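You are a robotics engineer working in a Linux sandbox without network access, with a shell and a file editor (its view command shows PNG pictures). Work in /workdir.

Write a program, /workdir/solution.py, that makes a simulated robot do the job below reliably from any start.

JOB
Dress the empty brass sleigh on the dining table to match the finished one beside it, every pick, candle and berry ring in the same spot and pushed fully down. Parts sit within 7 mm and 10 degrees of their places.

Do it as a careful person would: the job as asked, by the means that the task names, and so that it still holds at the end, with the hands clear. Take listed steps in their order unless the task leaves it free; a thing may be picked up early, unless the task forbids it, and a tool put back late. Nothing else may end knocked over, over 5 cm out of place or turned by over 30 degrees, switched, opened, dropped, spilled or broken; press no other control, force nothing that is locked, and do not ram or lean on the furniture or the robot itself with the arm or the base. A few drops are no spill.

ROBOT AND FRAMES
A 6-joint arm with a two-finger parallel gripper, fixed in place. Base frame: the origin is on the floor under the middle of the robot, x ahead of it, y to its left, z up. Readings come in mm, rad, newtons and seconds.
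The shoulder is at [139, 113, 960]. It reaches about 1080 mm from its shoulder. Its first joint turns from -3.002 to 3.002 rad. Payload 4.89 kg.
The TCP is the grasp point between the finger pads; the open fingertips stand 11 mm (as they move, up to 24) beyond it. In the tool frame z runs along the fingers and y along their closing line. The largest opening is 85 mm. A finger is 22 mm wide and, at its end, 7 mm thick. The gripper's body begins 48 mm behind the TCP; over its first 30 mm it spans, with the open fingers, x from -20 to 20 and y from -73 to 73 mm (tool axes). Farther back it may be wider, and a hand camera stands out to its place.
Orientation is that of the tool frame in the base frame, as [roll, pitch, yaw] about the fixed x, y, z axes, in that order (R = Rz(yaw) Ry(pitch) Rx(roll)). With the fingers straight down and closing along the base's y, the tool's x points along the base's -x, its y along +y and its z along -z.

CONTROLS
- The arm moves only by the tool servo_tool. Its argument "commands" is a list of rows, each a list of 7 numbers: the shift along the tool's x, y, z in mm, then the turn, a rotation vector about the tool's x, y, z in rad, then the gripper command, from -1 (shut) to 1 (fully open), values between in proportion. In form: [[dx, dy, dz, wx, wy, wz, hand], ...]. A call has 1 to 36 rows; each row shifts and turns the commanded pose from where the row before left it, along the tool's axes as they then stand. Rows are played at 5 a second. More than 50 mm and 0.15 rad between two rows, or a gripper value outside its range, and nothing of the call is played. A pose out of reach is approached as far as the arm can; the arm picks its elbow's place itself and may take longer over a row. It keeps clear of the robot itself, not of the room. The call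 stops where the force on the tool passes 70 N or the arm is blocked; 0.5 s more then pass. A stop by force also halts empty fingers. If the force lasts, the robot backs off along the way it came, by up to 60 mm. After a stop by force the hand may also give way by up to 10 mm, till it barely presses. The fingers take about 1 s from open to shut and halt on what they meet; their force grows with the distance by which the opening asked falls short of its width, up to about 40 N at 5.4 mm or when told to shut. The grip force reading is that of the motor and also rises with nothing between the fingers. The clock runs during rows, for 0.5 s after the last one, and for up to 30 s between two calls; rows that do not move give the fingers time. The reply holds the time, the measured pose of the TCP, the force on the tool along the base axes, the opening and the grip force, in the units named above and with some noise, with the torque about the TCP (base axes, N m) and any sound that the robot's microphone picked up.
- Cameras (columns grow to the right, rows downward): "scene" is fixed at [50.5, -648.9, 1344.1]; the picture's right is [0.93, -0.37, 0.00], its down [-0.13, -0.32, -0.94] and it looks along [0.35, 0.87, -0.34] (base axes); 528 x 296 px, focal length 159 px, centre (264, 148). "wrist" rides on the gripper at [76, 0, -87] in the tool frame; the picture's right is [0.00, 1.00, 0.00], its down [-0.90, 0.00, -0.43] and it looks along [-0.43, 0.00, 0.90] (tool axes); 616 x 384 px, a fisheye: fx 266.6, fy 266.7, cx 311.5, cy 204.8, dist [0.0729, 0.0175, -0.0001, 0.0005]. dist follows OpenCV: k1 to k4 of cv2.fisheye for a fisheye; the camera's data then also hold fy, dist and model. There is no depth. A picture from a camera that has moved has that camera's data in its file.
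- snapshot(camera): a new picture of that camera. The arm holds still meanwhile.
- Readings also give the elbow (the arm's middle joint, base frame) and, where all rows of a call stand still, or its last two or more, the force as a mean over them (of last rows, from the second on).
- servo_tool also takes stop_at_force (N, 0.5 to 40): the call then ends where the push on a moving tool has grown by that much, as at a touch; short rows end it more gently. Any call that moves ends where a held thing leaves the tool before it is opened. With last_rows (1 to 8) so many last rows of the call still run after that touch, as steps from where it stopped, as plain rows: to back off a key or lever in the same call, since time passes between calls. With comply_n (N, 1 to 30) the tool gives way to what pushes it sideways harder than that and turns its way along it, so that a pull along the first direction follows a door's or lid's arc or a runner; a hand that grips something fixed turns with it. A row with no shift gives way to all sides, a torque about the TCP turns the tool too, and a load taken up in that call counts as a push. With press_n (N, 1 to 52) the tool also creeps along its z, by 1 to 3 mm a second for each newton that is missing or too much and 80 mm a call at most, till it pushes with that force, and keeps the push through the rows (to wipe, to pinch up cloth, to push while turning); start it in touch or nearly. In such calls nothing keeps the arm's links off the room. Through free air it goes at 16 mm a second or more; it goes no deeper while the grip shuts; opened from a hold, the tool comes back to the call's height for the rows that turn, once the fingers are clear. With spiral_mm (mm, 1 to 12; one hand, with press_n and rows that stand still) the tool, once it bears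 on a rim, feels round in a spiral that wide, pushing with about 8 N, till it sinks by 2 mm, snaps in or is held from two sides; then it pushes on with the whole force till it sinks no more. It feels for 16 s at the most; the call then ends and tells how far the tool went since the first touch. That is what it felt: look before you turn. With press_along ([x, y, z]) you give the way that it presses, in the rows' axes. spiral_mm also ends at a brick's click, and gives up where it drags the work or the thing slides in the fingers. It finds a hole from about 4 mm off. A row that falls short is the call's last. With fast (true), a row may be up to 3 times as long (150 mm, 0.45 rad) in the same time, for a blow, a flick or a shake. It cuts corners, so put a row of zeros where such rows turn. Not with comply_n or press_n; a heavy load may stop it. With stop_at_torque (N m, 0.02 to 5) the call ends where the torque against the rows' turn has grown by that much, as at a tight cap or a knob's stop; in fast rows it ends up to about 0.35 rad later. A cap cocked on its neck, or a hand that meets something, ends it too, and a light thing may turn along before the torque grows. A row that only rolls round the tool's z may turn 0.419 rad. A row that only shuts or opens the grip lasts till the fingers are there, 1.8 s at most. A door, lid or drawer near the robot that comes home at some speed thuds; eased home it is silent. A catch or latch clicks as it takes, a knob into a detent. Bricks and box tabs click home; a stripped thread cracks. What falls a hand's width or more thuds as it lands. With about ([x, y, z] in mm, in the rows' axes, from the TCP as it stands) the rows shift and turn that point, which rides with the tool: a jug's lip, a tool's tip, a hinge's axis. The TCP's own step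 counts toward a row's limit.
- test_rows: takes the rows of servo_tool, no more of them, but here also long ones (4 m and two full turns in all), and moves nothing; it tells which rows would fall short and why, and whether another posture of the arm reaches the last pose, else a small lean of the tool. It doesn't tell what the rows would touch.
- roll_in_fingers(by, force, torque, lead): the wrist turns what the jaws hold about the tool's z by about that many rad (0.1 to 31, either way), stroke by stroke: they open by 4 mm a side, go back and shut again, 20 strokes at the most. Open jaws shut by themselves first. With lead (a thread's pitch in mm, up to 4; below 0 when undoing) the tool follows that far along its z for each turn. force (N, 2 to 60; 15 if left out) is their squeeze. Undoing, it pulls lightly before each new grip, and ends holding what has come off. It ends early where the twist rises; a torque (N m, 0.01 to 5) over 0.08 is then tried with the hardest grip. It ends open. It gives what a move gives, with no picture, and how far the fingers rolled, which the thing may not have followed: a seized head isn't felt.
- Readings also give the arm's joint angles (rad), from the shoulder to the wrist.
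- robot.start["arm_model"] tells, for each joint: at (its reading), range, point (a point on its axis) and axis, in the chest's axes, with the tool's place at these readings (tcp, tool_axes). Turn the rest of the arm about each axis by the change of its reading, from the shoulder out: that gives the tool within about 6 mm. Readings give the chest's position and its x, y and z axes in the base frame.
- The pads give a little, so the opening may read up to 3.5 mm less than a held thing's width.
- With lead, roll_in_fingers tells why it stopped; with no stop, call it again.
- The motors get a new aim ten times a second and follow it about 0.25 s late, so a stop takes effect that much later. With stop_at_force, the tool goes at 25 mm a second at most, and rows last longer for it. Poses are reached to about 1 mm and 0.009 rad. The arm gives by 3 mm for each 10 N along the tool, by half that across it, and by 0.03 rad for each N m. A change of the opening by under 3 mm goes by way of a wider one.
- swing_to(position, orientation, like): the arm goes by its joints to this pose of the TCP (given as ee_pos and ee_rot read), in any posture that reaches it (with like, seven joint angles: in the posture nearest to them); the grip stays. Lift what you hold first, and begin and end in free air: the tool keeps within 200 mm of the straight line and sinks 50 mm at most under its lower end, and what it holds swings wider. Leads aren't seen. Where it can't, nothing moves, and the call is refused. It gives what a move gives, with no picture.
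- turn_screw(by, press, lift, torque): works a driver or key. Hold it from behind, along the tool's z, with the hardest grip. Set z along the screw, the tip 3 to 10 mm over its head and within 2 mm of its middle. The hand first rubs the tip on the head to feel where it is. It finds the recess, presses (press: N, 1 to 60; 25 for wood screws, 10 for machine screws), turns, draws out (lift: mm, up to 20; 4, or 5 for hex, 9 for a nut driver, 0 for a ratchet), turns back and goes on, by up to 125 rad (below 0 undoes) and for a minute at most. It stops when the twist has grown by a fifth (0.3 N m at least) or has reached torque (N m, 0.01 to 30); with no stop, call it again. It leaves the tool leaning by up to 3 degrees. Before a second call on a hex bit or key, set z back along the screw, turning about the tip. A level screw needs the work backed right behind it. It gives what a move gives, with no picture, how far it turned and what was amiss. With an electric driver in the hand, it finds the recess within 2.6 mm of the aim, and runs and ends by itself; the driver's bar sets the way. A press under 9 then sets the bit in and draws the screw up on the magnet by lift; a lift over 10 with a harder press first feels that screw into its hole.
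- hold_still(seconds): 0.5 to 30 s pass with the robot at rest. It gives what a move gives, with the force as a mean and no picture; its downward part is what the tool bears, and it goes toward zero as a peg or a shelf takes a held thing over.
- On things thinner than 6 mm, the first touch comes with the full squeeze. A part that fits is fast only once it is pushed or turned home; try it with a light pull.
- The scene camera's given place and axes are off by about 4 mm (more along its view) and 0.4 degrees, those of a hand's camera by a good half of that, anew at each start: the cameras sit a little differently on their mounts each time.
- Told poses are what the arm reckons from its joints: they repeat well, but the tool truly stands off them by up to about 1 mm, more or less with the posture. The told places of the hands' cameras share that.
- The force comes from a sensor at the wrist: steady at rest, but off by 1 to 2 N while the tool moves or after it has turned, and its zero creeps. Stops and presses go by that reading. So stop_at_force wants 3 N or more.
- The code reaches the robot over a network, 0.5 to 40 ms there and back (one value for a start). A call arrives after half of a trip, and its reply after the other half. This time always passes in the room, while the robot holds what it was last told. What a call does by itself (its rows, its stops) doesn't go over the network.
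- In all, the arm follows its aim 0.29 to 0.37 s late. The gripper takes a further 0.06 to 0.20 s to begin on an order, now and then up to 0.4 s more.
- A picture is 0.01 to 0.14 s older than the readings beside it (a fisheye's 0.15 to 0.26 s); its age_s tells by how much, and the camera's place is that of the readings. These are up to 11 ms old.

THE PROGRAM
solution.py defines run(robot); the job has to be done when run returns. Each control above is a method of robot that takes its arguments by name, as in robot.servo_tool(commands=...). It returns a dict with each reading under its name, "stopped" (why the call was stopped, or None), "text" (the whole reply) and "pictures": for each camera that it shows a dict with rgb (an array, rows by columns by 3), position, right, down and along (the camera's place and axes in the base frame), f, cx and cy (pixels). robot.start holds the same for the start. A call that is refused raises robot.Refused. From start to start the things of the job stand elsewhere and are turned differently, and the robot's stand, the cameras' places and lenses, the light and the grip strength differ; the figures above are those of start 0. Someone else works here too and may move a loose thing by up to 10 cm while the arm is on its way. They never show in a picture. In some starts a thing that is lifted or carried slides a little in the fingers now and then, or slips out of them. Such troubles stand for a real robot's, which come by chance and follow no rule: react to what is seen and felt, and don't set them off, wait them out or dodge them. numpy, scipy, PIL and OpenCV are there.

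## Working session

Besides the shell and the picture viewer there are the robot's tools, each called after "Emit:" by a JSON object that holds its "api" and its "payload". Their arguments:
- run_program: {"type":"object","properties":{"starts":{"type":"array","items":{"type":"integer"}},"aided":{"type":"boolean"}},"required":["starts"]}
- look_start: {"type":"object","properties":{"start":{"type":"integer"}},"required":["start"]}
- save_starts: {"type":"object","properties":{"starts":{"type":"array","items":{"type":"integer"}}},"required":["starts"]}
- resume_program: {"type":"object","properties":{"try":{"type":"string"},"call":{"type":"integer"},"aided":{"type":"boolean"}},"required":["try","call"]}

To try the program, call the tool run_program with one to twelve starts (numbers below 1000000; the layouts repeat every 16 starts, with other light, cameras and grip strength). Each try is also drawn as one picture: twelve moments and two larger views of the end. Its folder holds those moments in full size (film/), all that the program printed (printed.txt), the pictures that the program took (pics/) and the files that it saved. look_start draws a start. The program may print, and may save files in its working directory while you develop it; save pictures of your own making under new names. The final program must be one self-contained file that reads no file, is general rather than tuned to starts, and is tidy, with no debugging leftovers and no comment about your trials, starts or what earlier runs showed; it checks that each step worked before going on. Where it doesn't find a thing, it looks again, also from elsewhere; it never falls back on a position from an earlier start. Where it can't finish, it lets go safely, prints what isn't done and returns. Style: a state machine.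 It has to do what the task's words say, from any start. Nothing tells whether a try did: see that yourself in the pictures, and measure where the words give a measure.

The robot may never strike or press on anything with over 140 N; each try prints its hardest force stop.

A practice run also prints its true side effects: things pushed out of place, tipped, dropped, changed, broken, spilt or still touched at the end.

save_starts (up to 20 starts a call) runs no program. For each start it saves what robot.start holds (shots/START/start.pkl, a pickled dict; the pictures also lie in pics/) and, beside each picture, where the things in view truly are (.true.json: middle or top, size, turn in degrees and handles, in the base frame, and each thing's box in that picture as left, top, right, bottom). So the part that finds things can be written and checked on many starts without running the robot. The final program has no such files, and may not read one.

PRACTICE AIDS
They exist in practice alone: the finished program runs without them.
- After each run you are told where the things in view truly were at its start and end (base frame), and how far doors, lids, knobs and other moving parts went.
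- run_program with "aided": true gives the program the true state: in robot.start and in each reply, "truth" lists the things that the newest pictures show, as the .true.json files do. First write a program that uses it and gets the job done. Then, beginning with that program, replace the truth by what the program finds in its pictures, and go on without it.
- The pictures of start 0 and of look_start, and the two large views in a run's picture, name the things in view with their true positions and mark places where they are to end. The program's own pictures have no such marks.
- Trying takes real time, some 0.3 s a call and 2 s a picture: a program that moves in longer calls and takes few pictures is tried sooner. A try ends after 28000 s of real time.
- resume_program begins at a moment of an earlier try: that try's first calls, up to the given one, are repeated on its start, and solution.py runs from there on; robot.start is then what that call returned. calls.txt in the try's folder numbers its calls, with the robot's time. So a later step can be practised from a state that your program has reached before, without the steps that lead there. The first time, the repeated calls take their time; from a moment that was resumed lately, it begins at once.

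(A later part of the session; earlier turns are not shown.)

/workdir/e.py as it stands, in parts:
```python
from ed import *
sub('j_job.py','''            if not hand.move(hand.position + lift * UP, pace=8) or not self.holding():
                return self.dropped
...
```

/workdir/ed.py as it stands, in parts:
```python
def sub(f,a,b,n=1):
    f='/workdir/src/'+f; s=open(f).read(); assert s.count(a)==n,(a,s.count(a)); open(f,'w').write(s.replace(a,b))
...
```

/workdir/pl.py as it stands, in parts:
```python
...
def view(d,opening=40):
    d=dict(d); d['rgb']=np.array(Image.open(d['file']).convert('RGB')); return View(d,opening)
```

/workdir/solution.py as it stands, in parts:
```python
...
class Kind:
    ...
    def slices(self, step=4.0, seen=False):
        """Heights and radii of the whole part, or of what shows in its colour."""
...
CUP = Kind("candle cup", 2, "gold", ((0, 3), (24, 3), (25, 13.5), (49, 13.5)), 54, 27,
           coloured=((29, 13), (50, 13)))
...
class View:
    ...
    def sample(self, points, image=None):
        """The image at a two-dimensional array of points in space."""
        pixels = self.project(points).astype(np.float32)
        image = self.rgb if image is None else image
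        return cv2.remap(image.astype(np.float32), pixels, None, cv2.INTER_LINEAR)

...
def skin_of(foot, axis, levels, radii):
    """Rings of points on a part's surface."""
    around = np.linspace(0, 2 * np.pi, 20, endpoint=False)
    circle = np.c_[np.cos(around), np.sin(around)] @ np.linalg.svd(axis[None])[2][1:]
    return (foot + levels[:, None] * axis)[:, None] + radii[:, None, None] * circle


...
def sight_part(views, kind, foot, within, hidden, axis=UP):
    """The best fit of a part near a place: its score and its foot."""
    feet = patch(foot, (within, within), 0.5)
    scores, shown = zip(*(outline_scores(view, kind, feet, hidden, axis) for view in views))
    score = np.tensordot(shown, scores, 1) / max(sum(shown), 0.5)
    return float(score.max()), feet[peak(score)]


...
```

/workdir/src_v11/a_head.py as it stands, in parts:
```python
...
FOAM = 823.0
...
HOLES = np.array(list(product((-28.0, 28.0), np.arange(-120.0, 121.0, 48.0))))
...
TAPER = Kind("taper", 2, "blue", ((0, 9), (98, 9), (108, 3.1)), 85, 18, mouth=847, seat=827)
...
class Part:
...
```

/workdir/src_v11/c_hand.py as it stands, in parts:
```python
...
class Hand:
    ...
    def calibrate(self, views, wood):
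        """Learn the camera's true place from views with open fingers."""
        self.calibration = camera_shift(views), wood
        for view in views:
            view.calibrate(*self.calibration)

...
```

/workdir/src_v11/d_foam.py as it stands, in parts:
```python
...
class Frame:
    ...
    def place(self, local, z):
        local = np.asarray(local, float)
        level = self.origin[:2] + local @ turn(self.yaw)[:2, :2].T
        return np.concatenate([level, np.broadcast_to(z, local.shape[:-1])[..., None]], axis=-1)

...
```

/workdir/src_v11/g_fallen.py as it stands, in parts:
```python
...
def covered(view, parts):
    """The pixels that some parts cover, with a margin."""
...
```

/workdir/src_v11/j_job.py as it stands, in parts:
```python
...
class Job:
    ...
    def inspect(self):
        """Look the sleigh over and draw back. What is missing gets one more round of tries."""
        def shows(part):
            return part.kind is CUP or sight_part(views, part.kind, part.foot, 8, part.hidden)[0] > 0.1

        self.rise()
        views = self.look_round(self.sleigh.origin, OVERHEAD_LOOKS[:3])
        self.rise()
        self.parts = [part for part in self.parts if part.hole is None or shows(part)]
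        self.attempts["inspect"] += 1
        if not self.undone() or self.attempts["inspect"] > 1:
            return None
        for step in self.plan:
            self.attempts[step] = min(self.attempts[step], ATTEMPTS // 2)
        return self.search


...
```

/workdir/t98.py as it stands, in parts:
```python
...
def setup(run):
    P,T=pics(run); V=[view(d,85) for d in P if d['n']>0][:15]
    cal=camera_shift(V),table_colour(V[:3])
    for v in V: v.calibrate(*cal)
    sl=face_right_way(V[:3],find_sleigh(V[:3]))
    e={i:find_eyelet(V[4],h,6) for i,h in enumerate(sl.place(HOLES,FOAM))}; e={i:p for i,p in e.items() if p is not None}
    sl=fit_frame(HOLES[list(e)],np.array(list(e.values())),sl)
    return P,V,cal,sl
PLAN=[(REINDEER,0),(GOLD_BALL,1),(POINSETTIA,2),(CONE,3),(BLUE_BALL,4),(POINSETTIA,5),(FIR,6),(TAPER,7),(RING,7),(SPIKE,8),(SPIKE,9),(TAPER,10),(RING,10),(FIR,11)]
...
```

```bash
cd /workdir && cat src/a_head.py src/b_geo.py
```

```text
"""Dress the empty brass sleigh so that it matches the finished one beside it.

Lengths are in mm and in the base frame, angles in degrees, forces in newtons.
"""
from collections import Counter
from contextlib import suppress
from copy import copy
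from dataclasses import dataclass, field
from functools import lru_cache
from itertools import product

import cv2
import numpy as np
from scipy.ndimage import binary_fill_holes, gaussian_filter, label
from scipy.optimize import least_squares, linear_sum_assignment, minimize
from scipy.spatial.transform import Rotation

UP = np.array([0.0, 0.0, 1.0])
SHOULDER = np.array([60.0, 0.0, 960.0])  # where the axes of the first two joints cross

# Heights of the table, the racks and the sleigh's foam.
TABLE = 760.0
RACK_FLOOR = 765.3
RACK_TOP = 788.0
FOAM = 823.0
HOLE_MOUTH = 821.7
HOLE_FLOOR = 798.0

# The holes in the sleigh's own frame: x across it, y toward its tall back.
HOLES = np.array(list(product((-28.0, 28.0), np.arange(-120.0, 121.0, 48.0))))
EYELET_RADIUS = 5.5
BORE_RADIUS = 3.0
STEM_RADIUS = 2.8


@dataclass(frozen=True)
class Kind:
    """A sort of part. Heights count from its foot, the lower end of its axis."""
    name: str
    count: int
    colour: str
    outline: tuple  # pairs of height and radius
    grip: float  # height at which the TCP holds it
    width: float  # opening that holds it there
    mouth: float = HOLE_MOUTH  # where its foot meets what takes it
    seat: float = HOLE_FLOOR  # where its foot is when it is fully down
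    lag: float = 0.0  # how far beyond the TCP the fingers cross its axis
    facing: bool = False  # whether its turn shows
    coloured: tuple = None  # outline of what has its colour, if that is not all of its head

    @property
    def hover(self):
        """A height for the TCP at which the fingers are clear of it."""
        return max(self.grip + 45, self.outline[-1][0] + 35)

    @property
    def hold(self):
        """The height at which the pads bear on it."""
        return min(self.grip - 10, self.outline[-1][0] - 5)

    @property
    def waist(self):
        """The middle of its widest stretch."""
        widest = max(r for _, r in self.outline)
        return np.mean([h for h, r in self.outline if r == widest])

    def tcp(self, foot, rotation):
        """Where the TCP holds it as it stands."""
        return foot + self.grip * UP - self.lag * at(rotation[:, 2], 0)

    def slices(self, step=4.0, seen=False):
        """Heights and radii of the whole part, or of what shows in its colour."""
        heights, radii = zip(*(seen and self.coloured or self.outline))
        levels = np.union1d(heights, np.arange(heights[0], heights[-1], step))
        radii = np.interp(levels, heights, radii)
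        keep = radii > (3 if seen and self.colour != "gold" else 0)
        return levels[keep], radii[keep]


BALL = ((0, 3), (31, 3), (33, 6), (35, 10), (41, 15.6), (50, 18), (59, 15.6), (65, 10), (68, 3.5))
CUP = Kind("candle cup", 2, "gold", ((0, 3), (24, 3), (25, 13.5), (49, 13.5)), 54, 27,
           coloured=((29, 13), (50, 13)))
TAPER = Kind("taper", 2, "blue", ((0, 9), (98, 9), (108, 3.1)), 85, 18, mouth=847, seat=827)
TAPER_END = Kind("taper's end", 0, "blue", ((3, 8.7), (24, 8.7)), 0, 0)
RING = Kind("berry ring", 2, "wreath", ((0, 18), (10, 18)), 26, 36, mouth=935, seat=847, lag=9)
SPIKE = Kind("berry spike", 2, "gold", ((0, 3), (55, 3), (56, 8.5), (140, 8.5)), 135, 18)
FIR = Kind("fir", 2, "grey", ((0, 3), (47, 3), (58, 18), (75, 20), (110, 20), (135, 14), (153, 8)), 116, 39,
           coloured=((48, 6), (60, 16), (75, 19), (105, 17), (130, 11), (135, 6), (153, 4)))
REINDEER = Kind("reindeer", 1, "gold", ((0, 3), (24, 3), (25, 15), (60, 18), (95, 17)), 72, 35, facing=True,
                coloured=((0, 3), (24, 3), (25, 14.5), (34, 14.5)))
REINDEER_BODY = Kind("reindeer's body", 0, "silver", ((0, 3), (24, 3), (25, 14), (64, 14)), 0, 0)
CONE = Kind("cone", 1, "brown", ((0, 3), (29, 3), (40, 14), (52, 17), (65, 14), (77, 6)), 62, 35, lag=10)
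BLUE_BALL = Kind("blue ball", 1, "blue", BALL, 60, 36, lag=12)
GOLD_BALL = Kind("gold ball", 1, "gold", BALL, 60, 36, lag=12)
POINSETTIA = Kind("poinsettia", 2, "petal", ((0, 3), (48, 3), (52, 22.5), (64, 22.5)), 68, 45, lag=10,
                  facing=True, coloured=((55, 18), (61, 18), (64, 8)))

# Within a row, what needs room for the fingers goes in before its neighbours.
ORDER = (CUP, TAPER, RING, SPIKE, FIR, REINDEER, CONE, BLUE_BALL, GOLD_BALL, POINSETTIA)

# The slots of the two racks in their own frames: x away from the robot, y to its left.
RAIL = np.array([(0, y) for y in np.linspace(167, -167, 6)])
BLOCK = np.array([(-75, 40), (-75, -40), (0, 75), (0, 0), (0, -75), (75, 75), (75, 0), (75, -75)], float)
RACK_HALVES = ((96, 96), (26, 188))  # half the length and width of the block and of the rail


@dataclass(eq=False)
class Part:
    kind: Kind
    foot: np.ndarray
    hidden: float = TABLE  # the height below which it does not show
    yaw: float = 0.0
    axis: np.ndarray = field(default_factory=UP.copy)
    rack: int = None  # set while it stands in a rack
    hole: int = None  # set once it is in the sleigh
    askew: float = 0.0  # how far it is turned there from facing as the sleigh does
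    fallen: bool = False
    refusals: int = 0  # how often no way to it was found

    @property
    def head(self):
        return self.foot + self.kind.waist * self.axis


# ---------------------------------------------------------------- geometry

def turn(yaw):
    """Rotation about the vertical."""
    return Rotation.from_euler("z", yaw, degrees=True).as_matrix()


def attitude(yaw, tilt):
    """Tool rotation with level pads whose fingers lean by tilt toward yaw."""
    lean = Rotation.from_euler("y", -tilt, degrees=True).as_matrix()
    return turn(yaw) @ lean @ np.diag([-1.0, 1.0, -1.0])


def bearing(vector):
    return np.degrees(np.arctan2(vector[1], vector[0]))


def at(point, z):
    return np.array([point[0], point[1], z], float)


def apart(a, b):
    """Level distance."""
    return np.linalg.norm(np.asarray(a)[..., :2] - np.asarray(b)[..., :2], axis=-1)


def posture(position, rotation):
    """For a tool pose: the wrist's middle, the forearm's end, and the angle of the last joint."""
    wrist = position - 242 * rotation[:, 2]
    out = wrist - SHOULDER
    swing = np.radians(bearing(out)) - np.arcsin(min(1, 134 / np.hypot(*out[:2])))
    side = np.array([-np.sin(swing), np.cos(swing), 0])
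    link = np.cross(rotation[:, 2], side)
    return wrist, wrist - 100 * link / np.linalg.norm(link) - 134 * side, bearing(link @ rotation * (-1, 1, 0))


def in_reach(position, rotation, spare=12.0):
    _, forearm, roll = posture(position, rotation)
    return np.linalg.norm(forearm - SHOULDER) < 817 - spare and abs(roll) < 172 - spare / 2


def path(start, end, pace, turn_pace):
    """Poses from one to another, so many mm and rad apart, that keep the last joint within its range."""
    old, new = start[1][:, 2], end[1][:, 2]
    normal = np.cross(old, new)
    lean = normal * np.arctan2(np.linalg.norm(normal), old @ new) / (np.linalg.norm(normal) + 1e-12)
    roll = bearing(end[1][:, 0] @ Rotation.from_rotvec(lean).as_matrix() @ start[1])
    roll += 360 * round((posture(*end)[2] - posture(*start)[2] - roll) / 360)
    way, swing = end[0] - start[0], np.hypot(np.linalg.norm(lean), np.radians(roll))
    return [(start[0] + share * way, Rotation.from_rotvec(share * lean).as_matrix() @ start[1] @ turn(share * roll))
            for share in np.linspace(0, 1, 2 + int(max(np.linalg.norm(way) / pace, swing / turn_pace)))]


def ramp(value, low, high):
    return np.clip((value - low) / (high - low), 0, 1)


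def disc(size):
    return cv2.getStructuringElement(cv2.MORPH_ELLIPSE, (size, size))


def true_edge(mask, rgb):
    """The mask, grown to where the colour is halfway between that inside and that outside it."""
    rgb = rgb.astype(np.float32)
    inside, outside = mask > 0.9, cv2.dilate(mask, np.ones((7, 7))) < 0.1
    fore, back = (cv2.blur(rgb * zone[..., None], (9, 9)) / (cv2.blur(np.float32(zone), (9, 9))[..., None] + 1e-6)
                  for zone in (inside, outside))
    share = ((rgb - back) * (fore - back)).sum(axis=-1) / (((fore - back) ** 2).sum(axis=-1) + 100)
    rim = ~inside & (cv2.dilate(np.uint8(inside), np.ones((5, 5))) > 0)
    return np.where(rim, np.clip(share, mask, 1), mask)


def colour_classes(rgb, wood):
    """How much each pixel looks like each material, from 0 to 1."""
    logs = np.log((cv2.GaussianBlur(rgb.astype(np.float32), (0, 0), 0.6) + 8) / (wood + 8)).astype(np.float32)
    light, red, blue = logs[..., 1], logs[..., 0] - logs[..., 1], logs[..., 2] - logs[..., 1]
    neutral = ramp(blue, 0.1, 0.2) * ramp(blue, 0.6, 0.45) * ramp(red, -0.03, -0.1)
    green = ramp(red, -0.1, -0.2) * ramp(blue, 0.18, 0.1) * ramp(light, 0.1, -0.05)
    berry = ramp(red, 0.2, 0.35) * ramp(blue, -0.25, -0.1)
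    return {
        "gold": ramp(blue, -0.1, -0.25),
        "petal": ramp(blue, -0.15, -0.8) * ramp(red, 0.16, 0.08),
        "blue": true_edge(ramp(blue, 0.45, 0.65), rgb),
        "brown": ramp(light, -0.7, -1.0) * ramp(red, -0.08, 0.0) * ramp(blue, -0.05, 0.05) * ramp(blue, 0.45, 0.3),
        "grey": neutral * ramp(light, 0.15, -0.1),
        "silver": neutral,
        "wreath": np.maximum(green, berry),
    }


class View:
    """A picture of the wrist camera and the means to measure in it."""

    MOUNT = np.array([75.85, 0.0, -87.6])
    AXES = np.array([[0, 1, 0], [-0.9032, 0, -0.4293], [-0.4293, 0, 0.9032]])

    def __init__(self, picture, opening):
        self.rgb = picture["rgb"]
        self.opening = opening
        self.axes = Rotation.from_matrix(
            [picture["right"], picture["down"], picture["along"]]).as_matrix()
        self.rotation = self.axes.T @ self.AXES
        self.tcp = picture["position"] - self.rotation @ self.MOUNT
        self.origin = np.array(picture["position"], float)
        self.focal = np.array([picture["f"], picture["fy"]])
        self.centre = np.array([picture["cx"], picture["cy"]])
        self.dist = picture["dist"]
        self.colours = None

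    def calibrate(self, shift, wood):
        """Correct the camera's place, and sort the pixels by colour relative to the table's."""
        self.origin = self.tcp + self.rotation @ (self.MOUNT + shift)
        self.colours = colour_classes(self.rgb, wood)
        hand = hand_balls(self.opening)[:, :3]
        free = np.ones(self.rgb.shape[:2], np.uint8)
        for side in (-1, 1):
            finger = hand[(side * hand[:, 1] > 0) & (hand[:, 2] > -76) & (abs(hand[:, 0]) < 21)]
            knuckle = [(x, side * y, z) for x in (-19, 19) for y, z in ((7, -70), (self.opening / 2, -28))]
            for piece in (finger[finger[:, 2] > -30], np.vstack([finger[finger[:, 2] < -15], knuckle])):
                pixels = self.project(self.tcp + piece @ self.rotation.T).round().astype(np.int32)
                cv2.fillConvexPoly(free, cv2.convexHull(pixels), 0)
        self.colours["free"] = free.astype(np.float32)
        for name in self.colours:
            self.colours[name] *= free
        return self

    def bend(self, angle):
        return angle * np.polyval([*self.dist[::-1], 1], angle ** 2)

    def project(self, points):
        local = (points - self.origin) @ self.axes.T
        radius = np.hypot(local[..., 0], local[..., 1]) + 1e-9
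        bent = self.bend(np.arctan2(radius, local[..., 2]))
        return self.centre + self.focal * local[..., :2] * (bent / radius)[..., None]

    def rays(self):
        """The line of sight of every pixel."""
        level = (np.dstack(np.meshgrid(*map(np.arange, self.rgb.shape[1::-1]))) - self.centre) / self.focal
        bent, angles = np.linalg.norm(level, axis=-1) + 1e-9, np.linspace(0, 1.6, 100)
        angle = np.interp(bent, self.bend(angles), angles)
        return np.dstack([level * (np.sin(angle) / bent)[..., None], np.cos(angle)]) @ self.axes

    def sample(self, points, image=None):
        """The image at a two-dimensional array of points in space."""
        pixels = self.project(points).astype(np.float32)
        image = self.rgb if image is None else image
        return cv2.remap(image.astype(np.float32), pixels, None, cv2.INTER_LINEAR)

    def slide(self, point, z):
        """Where the line of sight through a point passes a height."""
        sight = point - self.origin
        return self.origin + sight * (z - self.origin[2]) / sight[2]


def patch(centre, half, step, yaw=0.0):
    """A level grid of points; its rows advance along yaw, its columns to the left."""
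    ahead, left = (np.arange(-round(h / step), round(h / step) + 1) * step for h in half)
    axes = turn(yaw)
    return centre + ahead[:, None, None] * axes[:, 0] + left[None, :, None] * axes[:, 1]


def peak(score):
    return np.unravel_index(np.argmax(score), score.shape)


def table_colour(views):
    points = patch(np.array([800, -250, TABLE]), (130, 550), 6)
    pixels = np.concatenate([view.sample(points).reshape(-1, 3) for view in views]) + 1
    red, blue = pixels[:, 0] / pixels[:, 1], pixels[:, 2] / pixels[:, 1]
    return np.median(pixels[(abs(red - 1.27) < 0.15) & (abs(blue - 0.67) < 0.11)], axis=0)


def camera_shift(views):
    """How far the camera sits off its told place, from the open fingers' outline."""
    steady = np.percentile([v.rgb[..., 0] for v in views], 70, axis=0)
    view = views[0]
    applied = view.rotation.T @ (view.origin - view.tcp) - View.MOUNT
    flanks = [([-11, s * 42.5, z], [0, -s, 0], [0, 0, 1])
              for s in (-1, 1) for z in (-14, -10, -6, -2)]
    ends = [([9, s * y, 9.3], [0, 0, 1], [0, 1, 0]) for s in (-1, 1) for y in (45, 46, 47, 48)]
    edge, outward, along = np.transpose(np.array(flanks + ends, float), (1, 0, 2))
    shift = np.zeros(3)
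    for reach in (9, 2):
        steps = np.arange(-reach, reach, 0.1)
        probes = (edge - shift)[:, None] + steps[:, None] * outward[:, None]
        rise = np.gradient(view.sample(view.tcp + (probes + applied) @ view.rotation.T, steady), axis=1)
        seen = probes[np.arange(len(edge)), cv2.blur(rise, (9, 1)).argmax(axis=1)]
        normals = np.cross(seen - View.MOUNT, along)
        normals /= np.linalg.norm(normals, axis=1, keepdims=True)
        shift = least_squares(lambda s: ((edge - s - seen) * normals).sum(axis=1), shift,
                              loss="cauchy", f_scale=0.3).x
    return shift
```

```bash
cd /workdir && cat src/f_parts.py src/g_fallen.py
```

```text
# ---------------------------------------------------------------- seeing the parts

def seen_share(views, colour, points, least=1):
    """The share of the views, among those not hidden by the hand, in which points have a colour."""
    both = sum(view.sample(points, np.dstack([view.colours[colour], view.colours["free"]])) for view in views)
    return both[..., 0] / np.maximum(both[..., 1], least)


def standing_scores(views, kind, feet, step, hidden):
    """How much it looks as if a part stood on each point of a level grid."""
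    levels, radii = kind.slices(2, seen=True)
    shown = np.flatnonzero((feet[0, 0, 2] + levels > hidden) & (radii > 3))
    total = 0
    for i in shown[(np.array([0.15, 0.5, 0.85]) * len(shown)).astype(int)]:
        share = seen_share(views, kind.colour, feet + levels[i] * UP)
        radius = apart(patch(np.zeros(3), (radii[i] + 9,) * 2, step), np.zeros(3))
        inside, around = radius < 0.9 * radii[i], abs(radius - radii[i] - 6) < 3
        total = total + cv2.filter2D(share, -1, np.float32(inside / inside.sum() - around / around.sum()))
    return total / 3


def skin_of(foot, axis, levels, radii):
    """Rings of points on a part's surface."""
    around = np.linspace(0, 2 * np.pi, 20, endpoint=False)
    circle = np.c_[np.cos(around), np.sin(around)] @ np.linalg.svd(axis[None])[2][1:]
    return (foot + levels[:, None] * axis)[:, None] + radii[:, None, None] * circle


def silhouette(view, kind, foot, axis, hidden):
    """The depth in pixels of each pixel inside a part's outline, on a window, and that window's corner."""
    skin = skin_of(foot, axis, *kind.slices(8, seen=True))
    skin[..., 2] = np.maximum(skin[..., 2], hidden)
    pixels = view.project(skin)
    corner = pixels.min(axis=(0, 1)).astype(int) - 12
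    mask = np.zeros((pixels.max(axis=(0, 1)).astype(int) + 13 - corner)[::-1], np.uint8)
    fine = ((pixels - corner) * 16).astype(np.int32)
    for pair in zip(fine, fine[1:]):
        cv2.fillConvexPoly(mask, cv2.convexHull(np.concatenate(pair)), 1, shift=4)
    inside, outside = (cv2.distanceTransform(m, cv2.DIST_L2, 5) for m in (mask, 1 - mask))
    return inside - outside - mask, corner


def outline_scores(view, kind, feet, hidden, axis):
    """How well a part's outline fits a view, up to 1, for a small grid of feet; and how much of it shows."""
    levels, radii = kind.slices(seen=True)
    foot, middle = feet.mean(axis=(0, 1)), np.average(levels, weights=radii) * axis
    depth, corner = silhouette(view, kind, foot, axis, hidden)
    slides = view.project(feet + middle) - view.project(foot + middle)
    reach = int(abs(slides).max()) + 2
    size = (depth.shape[1] + 2 * reach, depth.shape[0] + 2 * reach)
    colour, free = (cv2.warpAffine(view.colours[name], np.c_[np.eye(2), reach - corner], size)
                    for name in (kind.colour, "free"))
    band = min(11, 1 + 4 * view.focal[0] / np.linalg.norm(foot + middle - view.origin))
    shares = []
    for zone in (np.clip(0.5 - depth, 0, 1) * (depth > -band), np.clip(depth + 0.5, 0, 1)):
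        zone = np.float32(zone / zone.sum())
        shown = cv2.matchTemplate(free, zone, cv2.TM_CCORR)
        shares.append(cv2.matchTemplate(colour, zone, cv2.TM_CCORR) / np.maximum(shown, 0.3))
    score = cv2.remap(shares[1] - shares[0], np.float32(slides + reach), None, cv2.INTER_LINEAR)
    return score, shown[reach, reach]


def sight_part(views, kind, foot, within, hidden, axis=UP):
    """The best fit of a part near a place: its score and its foot."""
    feet = patch(foot, (within, within), 0.5)
    scores, shown = zip(*(outline_scores(view, kind, feet, hidden, axis) for view in views))
    score = np.tensordot(shown, scores, 1) / max(sum(shown), 0.5)
    return float(score.max()), feet[peak(score)]


def petals(view, foot, yaw, half=17):
    """The light and shade of a poinsettia's head, as from above and upright at a yaw."""
    light = np.log(view.rgb[..., 1] + np.float32(8))
    return view.sample(patch(foot + 58 * UP, (half, half), 0.5, yaw), light - cv2.GaussianBlur(light, (0, 0), 6))


def petals_turn(known, view, foot, yaw):
    """How far a poinsettia whose petals are known is turned from a yaw."""
    turns = np.arange(-22.0, 23.0)
    scores = [cv2.matchTemplate(petals(view, foot, yaw + by, 20), known, cv2.TM_CCOEFF_NORMED,
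                                mask=np.float32(disc(len(known)))).max() for by in turns]
    return turns[np.argmax(scores)] if max(scores) > 0.45 else 0.0


def fit_frame(local, seen, frame):
    """Shift and turn a frame till its local points lie on the seen ones."""
    def misses(q):
        return np.r_[(Frame(q[:2], q[2]).place(local, 0) - seen)[:, :2].ravel(), 0.3 * (q[2] - frame.yaw)]

    fit = least_squares(misses, [*frame.origin[:2], frame.yaw], loss="soft_l1").x
    return Frame(at(fit, frame.origin[2]), fit[2])


def share_out(views, places, levels):
    """Which part of the kit stands at each place, as a Part and a score.

    levels gives, for each kind that may occur, the height of its foot and
    the height below which it is hidden.
    """
    sights = {(i, kind): sight_part(views, kind, at(place, foot), 6, hidden)
              for i, place in enumerate(places) for kind, (foot, hidden) in levels.items()}
    kit = [kind for kind in levels for _ in range(kind.count)]
    rows, columns = linear_sum_assignment([[-sights[i, kind][0] for kind in kit] for i in range(len(places))])
    return [(Part(kit[j], sights[i, kit[j]][1]), sights[i, kit[j]][0]) for i, j in zip(rows, columns)]


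def find_sleigh(views):
    """Roughly where the empty sleigh is, by its holes; its back is not yet told from its front."""
    points = patch(np.array([850, -270, FOAM]), (260, 330), 1.0)
    score = np.mean([eyelet_scores(marks_on_foam(view, points, 1.0), 1.0) for view in views], axis=0)
    return fit_layout([cv2.dilate(score, np.ones((3, 3)))] * len(HOLES), points, 1.0, HOLES, np.arange(-30, 30.1))[1]


def find_racks(views, sleigh):
    """The block and the rail, each as a frame and its slots."""
    step = 3.0
    feet = patch(at(sleigh.origin + (-80, 130, 0), RACK_FLOOR), (240, 480), step)
    score = np.max([standing_scores(views, kind, feet, step, RACK_TOP) for kind in ORDER if kind is not RING], axis=0)
    racks = []
    for slots in (BLOCK, RAIL):
        _, frame = fit_layout([score] * len(slots), feet, step, slots, np.arange(-30, 30.1, 1.5))
        racks.append((frame, slots))
        for slot in frame.place(slots, 0):
            score[apart(feet, slot) < 30] = 0
    return racks


def find_model(views, sleigh):
    """The finished sleigh, by the parts that stand in it; its back is not yet told from its front."""
    step = 2.0
    feet = patch(at(sleigh.origin + (-30, -430, 0), 0), (200, 300), step)
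    score = np.max([standing_scores(views, kind, feet + kind.seat * UP, step, FOAM)
                    for kind in ORDER if kind not in (CUP, RING)], axis=0)
    return fit_layout([score] * len(HOLES), feet, step, HOLES, np.arange(-30, 30.1, 1.0))[1]


def face_right_way(views, frame):
    """The frame, turned half round if the taller end wall is not at its back."""
    wall = np.array(list(product(np.arange(-45, 46, 5), (170, 172, 174, 176))), float).reshape(-1, 4, 2)
    heights = 825 + 2 * (wall[..., 1] - 148)
    back, front = (seen_share(views, "gold", frame.place(sign * wall, heights)).mean() for sign in (1, -1))
    return frame if back > front else Frame(frame.origin, frame.yaw + 180)


def find_rings(views, sleighs, least):
    """The rings that lie flat on the table with at least some score, the surest first."""
    step = 2.0
    feet = patch(at(sleighs[0].origin + (-80, -130, 0), TABLE), (260, 520), step)
    score = standing_scores(views, RING, feet, step, TABLE)
    for sleigh in sleighs:
        score[sleigh.covers(feet, (55, 170))] = 0
    found = []
    while score.max() > 0.15 and len(found) < 5:
        foot = feet[peak(score)]
        score[apart(feet, foot) < 30] = 0
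        found.append(sight_part(views, RING, foot, 6, TABLE))
    return [foot for score, foot in sorted(found, key=lambda f: -f[0]) if score > least]


def card_blocks(views, model):
    """Blocks that cover the white tent card in front of the finished sleigh."""
    points = patch(at(model.origin + (-170, 0, 0), TABLE + 10), (110, 220), 2)
    blobs, count = label(seen_share(views, "silver", points) > 0.7)
    if not count:
        return []
    white = points[blobs == 1 + np.argmax(np.bincount(blobs.ravel())[1:])]
    middle = white.mean(axis=0)
    yaw = bearing(np.linalg.eigh((white - middle).T[:2] @ (white - middle)[:, :2])[1][:, 0])
    return [block(middle, TABLE + 11 * tier, 4, (22 - 4.5 * tier, 57), yaw) for tier in (1, 2, 3, 4)]


def find_again(views, frame, parts, holes=()):
    """A sleigh or rack that may have been moved, by the parts in it and its open holes."""
    step = 2.0
    feet = patch(at(frame.origin, 0), (220, 300), step)
    maps = {(p.kind, p.foot[2], p.hidden): None for p in parts}
    maps = {key: standing_scores(views, key[0], feet + key[1] * UP, step, key[2]) for key in maps}
    scores = [maps[p.kind, p.foot[2], p.hidden] for p in parts]
    if len(holes):
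        fine = patch(at(frame.origin, FOAM), (220, 300), 1.0)
        eyelets = np.mean([eyelet_scores(marks_on_foam(view, fine, 1.0), 1.0) for view in views], axis=0)
        scores += [cv2.dilate(eyelets, np.ones((3, 3)))[::2, ::2]] * len(holes)
    layout = np.array([frame.local(p.foot) for p in parts] + list(holes))
    stays = np.mean([score[apart(feet, frame.place(spot, 0)) < 6].max() for score, spot in zip(scores, layout)])
    quality, moved = fit_layout(scores, feet, step, layout, frame.yaw + np.arange(-30, 30.1, 1.0))
    return moved if quality > stays + 0.1 else frame


# ---------------------------------------------------------------- seeing a fallen part

def height_map(blocks):
    """A function that gives the top of the blocks, or of the table, under points."""
    corner, tops = np.array([400, -1100]), np.full((800, 1600), TABLE, np.float32)
    for row in blocks:
        reach = int(row[3] + np.hypot(*row[4:6])) + 1
        points = patch(at(row, 0).round(), (reach, reach), 1).reshape(-1, 3)
        cells = np.clip(points[level_gaps(points, row[None])[:, 0] < 0, :2] - corner, 0, np.array(tops.shape) - 1)
        np.maximum.at(tops, tuple(cells.astype(int).T), row[2])
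    return lambda points: cv2.remap(tops, np.float32(points[..., 1::-1] - corner[::-1]), None,
                                    cv2.INTER_NEAREST, borderValue=TABLE)


def covered(view, parts):
    """The pixels that some parts cover, with a margin."""
    mask = np.zeros(view.rgb.shape[:2], np.float32)
    for part in parts:
        for level, radius in zip(*part.kind.slices()):
            centre = part.foot + level * part.axis
            size = view.focal[0] * (radius + 3) / np.linalg.norm(centre - view.origin)
            cv2.circle(mask, view.project(centre).round().astype(int).tolist(), round(size), 1, -1)
    return mask


def mark_new(view, old, kind, ground, known, vacated):
    """The view, with the head and the stem of a part that an older view from there lacks as its colours.

    Its "ground" becomes the height at which each line of sight meets something known. The known
    parts are left out of account. In the vacated places, the colour alone counts.
    """
    rays = view.rays()
    sights = view.origin + 300 * rays
    now, then = (np.log(cv2.GaussianBlur(rgb, (0, 0), 0.7) + 10)
                 for rgb in (np.float32(view.rgb), old.sample(sights)))
    changed = ramp(np.ptp(now - then, axis=-1) + 0.4 * abs(np.mean(now - then, axis=-1)), 0.08, 0.22)
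    changed = np.maximum(changed, covered(view, vacated))
    free = view.colours["free"] * (rays @ view.axes[2] > 0.45) * (1 - covered(view, known))
    slopes, meets = rays / np.minimum(rays[..., 2:], -0.1), np.full(free.shape, TABLE, np.float32)
    for z in np.arange(TABLE + 3, 900, 4):
        meets[ground(view.origin + slopes * (z - view.origin[2])) > z] = z
    # Brass mirrors whatever is near it, so a change in it means little.
    free *= 1 - 0.85 * cv2.dilate(old.sample(sights, old.colours["gold"]), np.ones((5, 5)))
    head = changed * view.colours[kind.colour]
    if other := {REINDEER: "silver", POINSETTIA: "wreath"}.get(kind):
        unclipped = view.rgb[..., 1] < 245
        head += changed * view.colours[other] * (1 - old.sample(sights, old.colours[other])) * unclipped
    bridged = cv2.morphologyEx(head, cv2.MORPH_CLOSE, disc(15 if kind is RING else 5))
    head = np.maximum(head, binary_fill_holes(bridged > 0.5))
    head = cv2.morphologyEx(head, cv2.MORPH_OPEN, disc(9))
    thin = cv2.morphologyEx(abs(now - then).max(axis=-1), cv2.MORPH_TOPHAT, disc(13))
    stem = ramp(thin, 0.06, 0.2) * (1 - cv2.dilate(head, disc(3))) * (1 - view.colours["silver"])
    marked = copy(view)
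    marked.colours = {"head": head * free, "stem": stem * free, "free": free, "ground": meets}
    return marked


def axis_frame(heading, pitch):
    """A rotation whose z points toward a heading and so far above the level."""
    return turn(heading) @ Rotation.from_euler("y", 90 - pitch, degrees=True).as_matrix()


def overlap(view, kind, rims):
    """The pixels of a part, given as its rims, that a view bears out, less those that it speaks against."""
    pixels = view.project(rims)
    low = np.clip(pixels.min(axis=(0, 1)).astype(int), 0, np.array(view.rgb.shape[1::-1]) - 1)
    window = tuple(slice(a, max(a, int(b)) + 2) for a, b in zip(low[::-1], pixels.max(axis=(0, 1))[::-1]))
    head, stem, free, ground = (view.colours[name][window] for name in ("head", "stem", "free", "ground"))
    tops = np.zeros((2, *free.shape), np.float32)
    fine = ((pixels - low) * 16).astype(np.int32)
    for i, (_, radius) in enumerate(kind.outline[1:]):
        cv2.fillConvexPoly(tops[int(radius == 3)], cv2.convexHull(np.concatenate(fine[i:i + 2])),
                           rims[i:i + 2, :, 2].mean() + radius / 2, shift=4)
    on_head, on_stem = tops > ground - 3
    return (head - 0.35 * free)[on_head].sum() + 2 * (stem - 0.25 * free)[on_stem & ~on_head].sum()


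def fit_fallen(views, kind, ground, spot):
    """The best fit of a part whose head is near a spot: its score and the Part."""
    form = REINDEER_BODY if kind is REINDEER else kind
    levels, radii = np.array(form.outline).T
    around = np.radians(np.arange(0, 360, 30))
    shape = np.dstack([np.outer(radii, np.cos(around)), np.outer(radii, np.sin(around)),
                       np.outer(levels - form.waist, np.ones(12))])
    area = 2 * np.trapezoid(radii, levels) * sum((v.focal[0] / np.linalg.norm(v.origin - spot)) ** 2 for v in views)

    def rims_at(pose):
        return pose[:3] + shape @ axis_frame(*pose[3:]).T

    def misfit(pose):
        rims = rims_at(pose)
        sunk = np.clip(ground(rims) - rims[..., 2], 0, 4).mean() + max(TABLE - rims[..., 2].min(), 0)
        return 0.02 * sunk - sum(overlap(view, form, rims) for view in views) / area

    guesses = []
    for guess in sorted((np.r_[spot, heading, pitch] for pitch in range(-80, 81, 20)
                         for heading in np.arange(0, 360, 15 / np.cos(np.radians(pitch)))), key=misfit):
        if all(axis_frame(*guess[3:])[:, 2] @ axis_frame(*other[3:])[:, 2] < 0.8 for other in guesses):
            guesses.append(guess)

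    def polish(guess):
        options = {"initial_simplex": guess + 8 * np.eye(6, 5), "xatol": 0.3, "fatol": 1e-3}
        return minimize(misfit, guess, method="Nelder-Mead", options=options).x

    best = min(map(polish, guesses[:6]), key=misfit)
    best = min(map(polish, (best, best * (1, 1, 1, 1, -1) + (0, 0, 0, 180, 0))), key=misfit)
    score = -misfit(best)
    # A ring shows its tilt badly, but one that is this low lies flat.
    flat = kind is RING and best[2] - np.median(ground(rims_at(best))) < 13.5
    best[4] = 90 if flat else best[4]
    gap = np.min(rims_at(best)[..., 2] - ground(rims_at(best)))
    best[2] -= gap if abs(gap) < 7 or flat and gap > 0 else 0
    axis = axis_frame(*best[3:])[:, 2]
    axis *= -1 if kind is RING and axis[2] < 0 else 1
    return score, Part(kind, best[:3] - form.waist * axis, axis=axis, fallen=not (flat and best[2] < TABLE + 6))


def find_fallen(views, kind, ground, sleigh):
    """The part of a kind that lies anywhere in views from mark_new, or None."""
    grid = patch(at(sleigh.origin + (-70, 30, 0), 0), (170, 510), 5)
    cells = np.array([grid + z * UP for z in np.arange(TABLE, 900, 5)])
    shares = np.array([seen_share(views, "head", layer, 3) * (layer[..., 2] > ground(layer)) for layer in cells])
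    shares, fits = gaussian_filter(shares, 1.3), [(0.18, None)]
    while shares.max() > 0.25 and len(fits) < 4:
        blobs, _ = label(shares > 0.7 * shares.max())
        blob = cells[blobs == blobs[peak(shares)]]
        spot = blob.mean(axis=0)
        best_placed = sorted(views, key=lambda v: -v.sample(blob[None, :999], v.colours["head"]).sum()
                             / np.linalg.norm(v.origin - spot))
        fits.append(fit_fallen(best_placed[:6], kind, ground, spot))
        shares[:, apart(grid, spot) < 40] = 0
    return max(fits, key=lambda fit: fit[0])[1]
```

```bash
cd /workdir && cat t98.py; cat t97.py; python3 - <<'E'
from ed import *
sub('g_fallen.py','''def mark_new(view, old''','''def in_sight(view, part, parts):
    """Whether most of a part shows past the nearer ones that are not in its hole."""
    away = np.linalg.norm(part.head - view.origin)
    nearer = [p for p in parts if p.hole != part.hole and np.linalg.norm(p.head - view.origin) < away]
    skin = skin_of(part.foot, part.axis, *part.kind.slices(seen=True))
    return view.sample(skin, covered(view, nearer)).mean() < 0.5


def mark_new(view, old''')
sub('j_job.py','''        def shows(part):
            return part.kind is CUP or sight_part(views, part.kind, part.foot, 8, part.hidden)[0] > 0.1
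''','''        def missing(part):
            clear = [view for view in views if part.kind is not CUP and in_sight(view, part, self.parts)]
            return clear and sight_part(clear, part.kind, part.foot, 8, part.hidden)[0] < 0.1
''')
sub('j_job.py','''if part.hole is None or shows(part)]''','''if part.hole is None or not missing(part)]''')
E
./mk.sh; python3 unused.py; awk 'length>120' src/*.py; diff solution.py clean_v11.py
```

```text
from pl import *
import sys
def setup(run):
    P,T=pics(run); V=[view(d,85) for d in P if d['n']>0][:15]
    cal=camera_shift(V),table_colour(V[:3])
    for v in V: v.calibrate(*cal)
    sl=face_right_way(V[:3],find_sleigh(V[:3]))
    e={i:find_eyelet(V[4],h,6) for i,h in enumerate(sl.place(HOLES,FOAM))}; e={i:p for i,p in e.items() if p is not None}
    sl=fit_frame(HOLES[list(e)],np.array(list(e.values())),sl)
    return P,V,cal,sl
PLAN=[(REINDEER,0),(GOLD_BALL,1),(POINSETTIA,2),(CONE,3),(BLUE_BALL,4),(POINSETTIA,5),(FIR,6),(TAPER,7),(RING,7),(SPIKE,8),(SPIKE,9),(TAPER,10),(RING,10),(FIR,11)]
if __name__=='__main__':
  for run in sys.argv[1:]:
    P,V,cal,sl=setup(run); E=[view(d,85).calibrate(*cal) for d in P[-3:]]
    print(run)
    for k,h in PLAN:
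        foot=sl.place(HOLES[h],k.seat); hid=TAPER.mouth if k is TAPER else FOAM
        f=lambda vs:round(sight_part(vs,k,foot,8,hid)[0],2)
        print(f'  {k.name:12s}',h,'all',f(E),'each',[f([v]) for v in E],'| absent',f(V[3:6]),[f([v]) for v in V[3:6]])
from pl import *
import sys
ims=[]
for s in range(216,228):
    P,T=pics(f'053_start{s}')
    im=np.array(Image.open(P[-2]['file']).convert('RGB'))[40:290,130:490].copy()
    im=cv2.resize(im,None,fx=1.35,fy=1.35,interpolation=cv2.INTER_CUBIC); cv2.putText(im,str(s),(5,20),0,.7,(255,0,0),2); ims.append(im)
Image.fromarray(np.vstack([np.hstack(ims[i:i+3]) for i in range(0,12,3)])).save('v/a.png')
unused ['_', '__init__']
undefined ['reason']
789,796d788
< def in_sight(view, part, parts):
<     """Whether most of a part shows past the nearer ones that are not in its hole."""
<     away = np.linalg.norm(part.head - view.origin)
<     nearer = [p for p in parts if p.hole != part.hole and np.linalg.norm(p.head - view.origin) < away]
<     skin = skin_of(part.foot, part.axis, *part.kind.slices(seen=True))
<     return view.sample(skin, covered(view, nearer)).mean() < 0.5
< 
< 
1674,1676c1666,1667
<         def missing(part):
<             clear = [view for view in views if part.kind is not CUP and in_sight(view, part, self.parts)]
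<             return clear and sight_part(clear, part.kind, part.foot, 8, part.hidden)[0] < 0.1
---
>         def shows(part):
>             return part.kind is CUP or sight_part(views, part.kind, part.foot, 8, part.hidden)[0] > 0.1
1681c1672
<         self.parts = [part for part in self.parts if part.hole is None or not missing(part)]
---
>         self.parts = [part for part in self.parts if part.hole is None or shows(part)]
```

```bash
cd /workdir && cat pl.py; cat > t100.py <<'E'
from t98 import *
from multiprocessing import Pool
def one(run):
    P,V,cal,sl=setup(run); E=[view(d,85).calibrate(*cal) for d in P[-3:]]
    parts=[Part(k,sl.place(HOLES[h],k.seat),TAPER.mouth if k is TAPER else FOAM,hole=h) for k,h in PLAN]
    out=[]
    for p in parts:
        c=[v for v in E if in_sight(v,p,parts)]
        a=[v for v in V[3:6] if in_sight(v,p,parts)]
        f=lambda vs: round(sight_part(vs,p.kind,p.foot,8,p.hidden)[0],2) if vs else None
        out.append(f'{p.kind.name[:4]}{p.hole}:{len(c)}:{f(c)}/{f(a)}')
    return run+' '+' '.join(out)
if __name__=='__main__':
    with Pool(4) as p:
        for l in p.imap(one,[f'053_start{s}' for s in range(216,228)]): print(l)
E
timeout 550 python3 t100.py
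```

```text
from lib import *
from PIL import Image
def pics(run):
    out=[]
    T={int(l.split()[0]):float(l.split()[1]) for l in open(f'runs/{run}/calls.txt')}
    for f in sorted(glob.glob(f'runs/{run}/pics/*_wrist.json'),key=lambda f:int(os.path.basename(f).split('_')[0])):
        d=json.load(open(f)); d['n']=int(os.path.basename(f).split('_')[0]); d['file']=f[:-5]+'.png'; out.append(d)
    return out,T
def view(d,opening=40):
    d=dict(d); d['rgb']=np.array(Image.open(d['file']).convert('RGB')); return View(d,opening)
053_start216 rein0:3:0.28/0.0 gold1:3:0.61/0.0 poin2:3:0.46/0.0 cone3:3:0.68/0.0 blue4:3:0.89/0.0 poin5:3:0.39/0.01 fir6:3:0.65/0.0 tape7:3:0.74/0.0 berr7:3:0.23/0.0 berr8:3:0.49/0.0 berr9:3:0.48/0.03 tape10:3:0.78/0.0 berr10:3:0.28/0.0 fir11:3:0.63/-0.0
053_start217 rein0:3:0.33/0.0 gold1:3:0.59/0.0 poin2:3:0.52/0.0 cone3:3:0.7/0.0 blue4:3:0.87/0.0 poin5:3:0.45/0.0 fir6:3:0.69/0.0 tape7:3:0.76/0.0 berr7:3:0.19/0.0 berr8:3:0.53/0.01 berr9:3:0.48/0.01 tape10:3:0.78/0.0 berr10:3:0.23/0.0 fir11:3:0.71/0.0
053_start218 rein0:3:0.4/0.01 gold1:3:0.73/0.01 poin2:3:0.65/0.0 cone3:3:0.77/0.0 blue4:3:0.88/0.0 poin5:3:0.54/0.02 fir6:3:0.69/0.0 tape7:3:0.78/0.0 berr7:3:0.34/0.0 berr8:3:0.64/0.04 berr9:3:0.62/0.02 tape10:3:0.78/0.0 berr10:3:0.3/0.0 fir11:3:0.65/0.01
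053_start219 rein0:3:0.44/0.01 gold1:3:0.7/0.01 poin2:3:0.66/0.0 cone3:3:0.72/0.0 blue4:3:0.88/0.0 poin5:3:0.55/0.02 fir6:3:0.71/0.0 tape7:3:0.79/0.0 berr7:3:0.3/0.0 berr8:3:0.62/0.03 berr9:3:0.63/0.08 tape10:3:0.77/0.0 berr10:3:0.32/0.0 fir11:3:0.67/0.0
053_start220 rein0:3:0.4/0.0 gold1:3:0.65/0.0 poin2:3:0.55/0.0 cone3:3:0.73/0.0 blue4:3:0.86/0.0 poin5:3:0.46/0.0 fir6:3:0.68/0.01 tape7:3:0.78/0.0 berr7:3:0.28/0.0 berr8:3:0.54/0.03 berr9:3:0.53/0.05 tape10:3:0.79/0.0 berr10:3:0.32/0.0 fir11:3:0.61/0.0
053_start221 rein0:0:None/None gold1:2:0.65/0.01 poin2:1:0.27/0.0 cone3:2:0.54/0.0 blue4:2:0.74/0.0 poin5:0:None/None fir6:3:0.63/0.04 tape7:3:0.79/0.0 berr7:3:0.33/0.0 berr8:3:0.49/-0.0 berr9:3:0.53/0.01 tape10:3:0.75/0.0 berr10:3:0.32/0.0 fir11:3:0.57/0.0
053_start222 rein0:3:0.32/0.0 gold1:3:0.65/0.0 poin2:3:0.51/0.0 cone3:3:0.75/0.0 blue4:3:0.89/0.0 poin5:3:0.43/0.01 fir6:3:0.67/0.0 tape7:3:0.75/0.0 berr7:3:0.26/0.0 berr8:3:0.58/0.01 berr9:3:0.52/0.03 tape10:3:0.79/0.0 berr10:3:0.3/0.0 fir11:3:0.66/0.0
053_start223 rein0:3:0.35/0.0 gold1:3:0.64/0.0 poin2:3:0.56/0.0 cone3:3:0.74/0.0 blue4:3:0.88/0.0 poin5:3:0.48/0.01 fir6:3:0.71/0.0 tape7:3:0.76/0.0 berr7:3:0.27/0.0 berr8:3:0.53/0.02 berr9:3:0.51/0.06 tape10:3:0.78/0.0 berr10:3:0.27/0.0 fir11:3:0.67/0.0
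053_start224 rein0:3:0.32/0.0 gold1:3:0.61/0.0 poin2:3:0.49/0.0 cone3:3:0.64/0.0 blue4:3:0.88/0.0 poin5:3:0.42/0.01 fir6:3:0.71/-0.0 tape7:3:0.78/0.0 berr7:3:0.22/0.0 berr8:3:0.53/0.01 berr9:3:0.49/0.04 tape10:3:0.78/0.0 berr10:3:0.31/0.0 fir11:3:0.61/0.0
053_start225 rein0:3:0.38/0.0 gold1:3:0.69/0.0 poin2:3:0.58/0.0 cone3:3:0.74/0.0 blue4:3:0.89/0.0 poin5:3:0.48/0.01 fir6:3:0.71/0.0 tape7:3:0.79/0.0 berr7:3:0.32/0.0 berr8:3:0.58/0.01 berr9:3:0.55/0.02 tape10:3:0.78/0.0 berr10:3:0.31/0.0 fir11:3:0.69/0.0
053_start226 rein0:2:0.38/0.0 gold1:2:0.64/0.0 poin2:3:0.45/0.0 cone3:3:0.65/0.0 blue4:3:0.89/0.0 poin5:3:0.4/0.0 fir6:3:0.63/0.0 tape7:3:0.74/0.0 berr7:3:0.23/0.0 berr8:3:0.47/0.03 berr9:3:0.46/0.05 tape10:3:0.77/0.0 berr10:3:0.28/0.0 fir11:3:0.62/0.0
053_start227 rein0:3:0.34/0.0 gold1:3:0.62/0.0 poin2:3:0.5/0.0 cone3:3:0.71/0.0 blue4:3:0.87/0.0 poin5:3:0.44/0.0 fir6:3:0.68/0.0 tape7:3:0.75/0.0 berr7:3:0.29/0.0 berr8:3:0.54/0.0 berr9:3:0.5/0.02 tape10:3:0.77/0.0 berr10:3:0.29/0.0 fir11:3:0.63/-0.0
```

```bash
cd /workdir && cp solution.py clean_v12.py && rm -rf src_v12 && cp -r src src_v12
```

```text
(no output)
```

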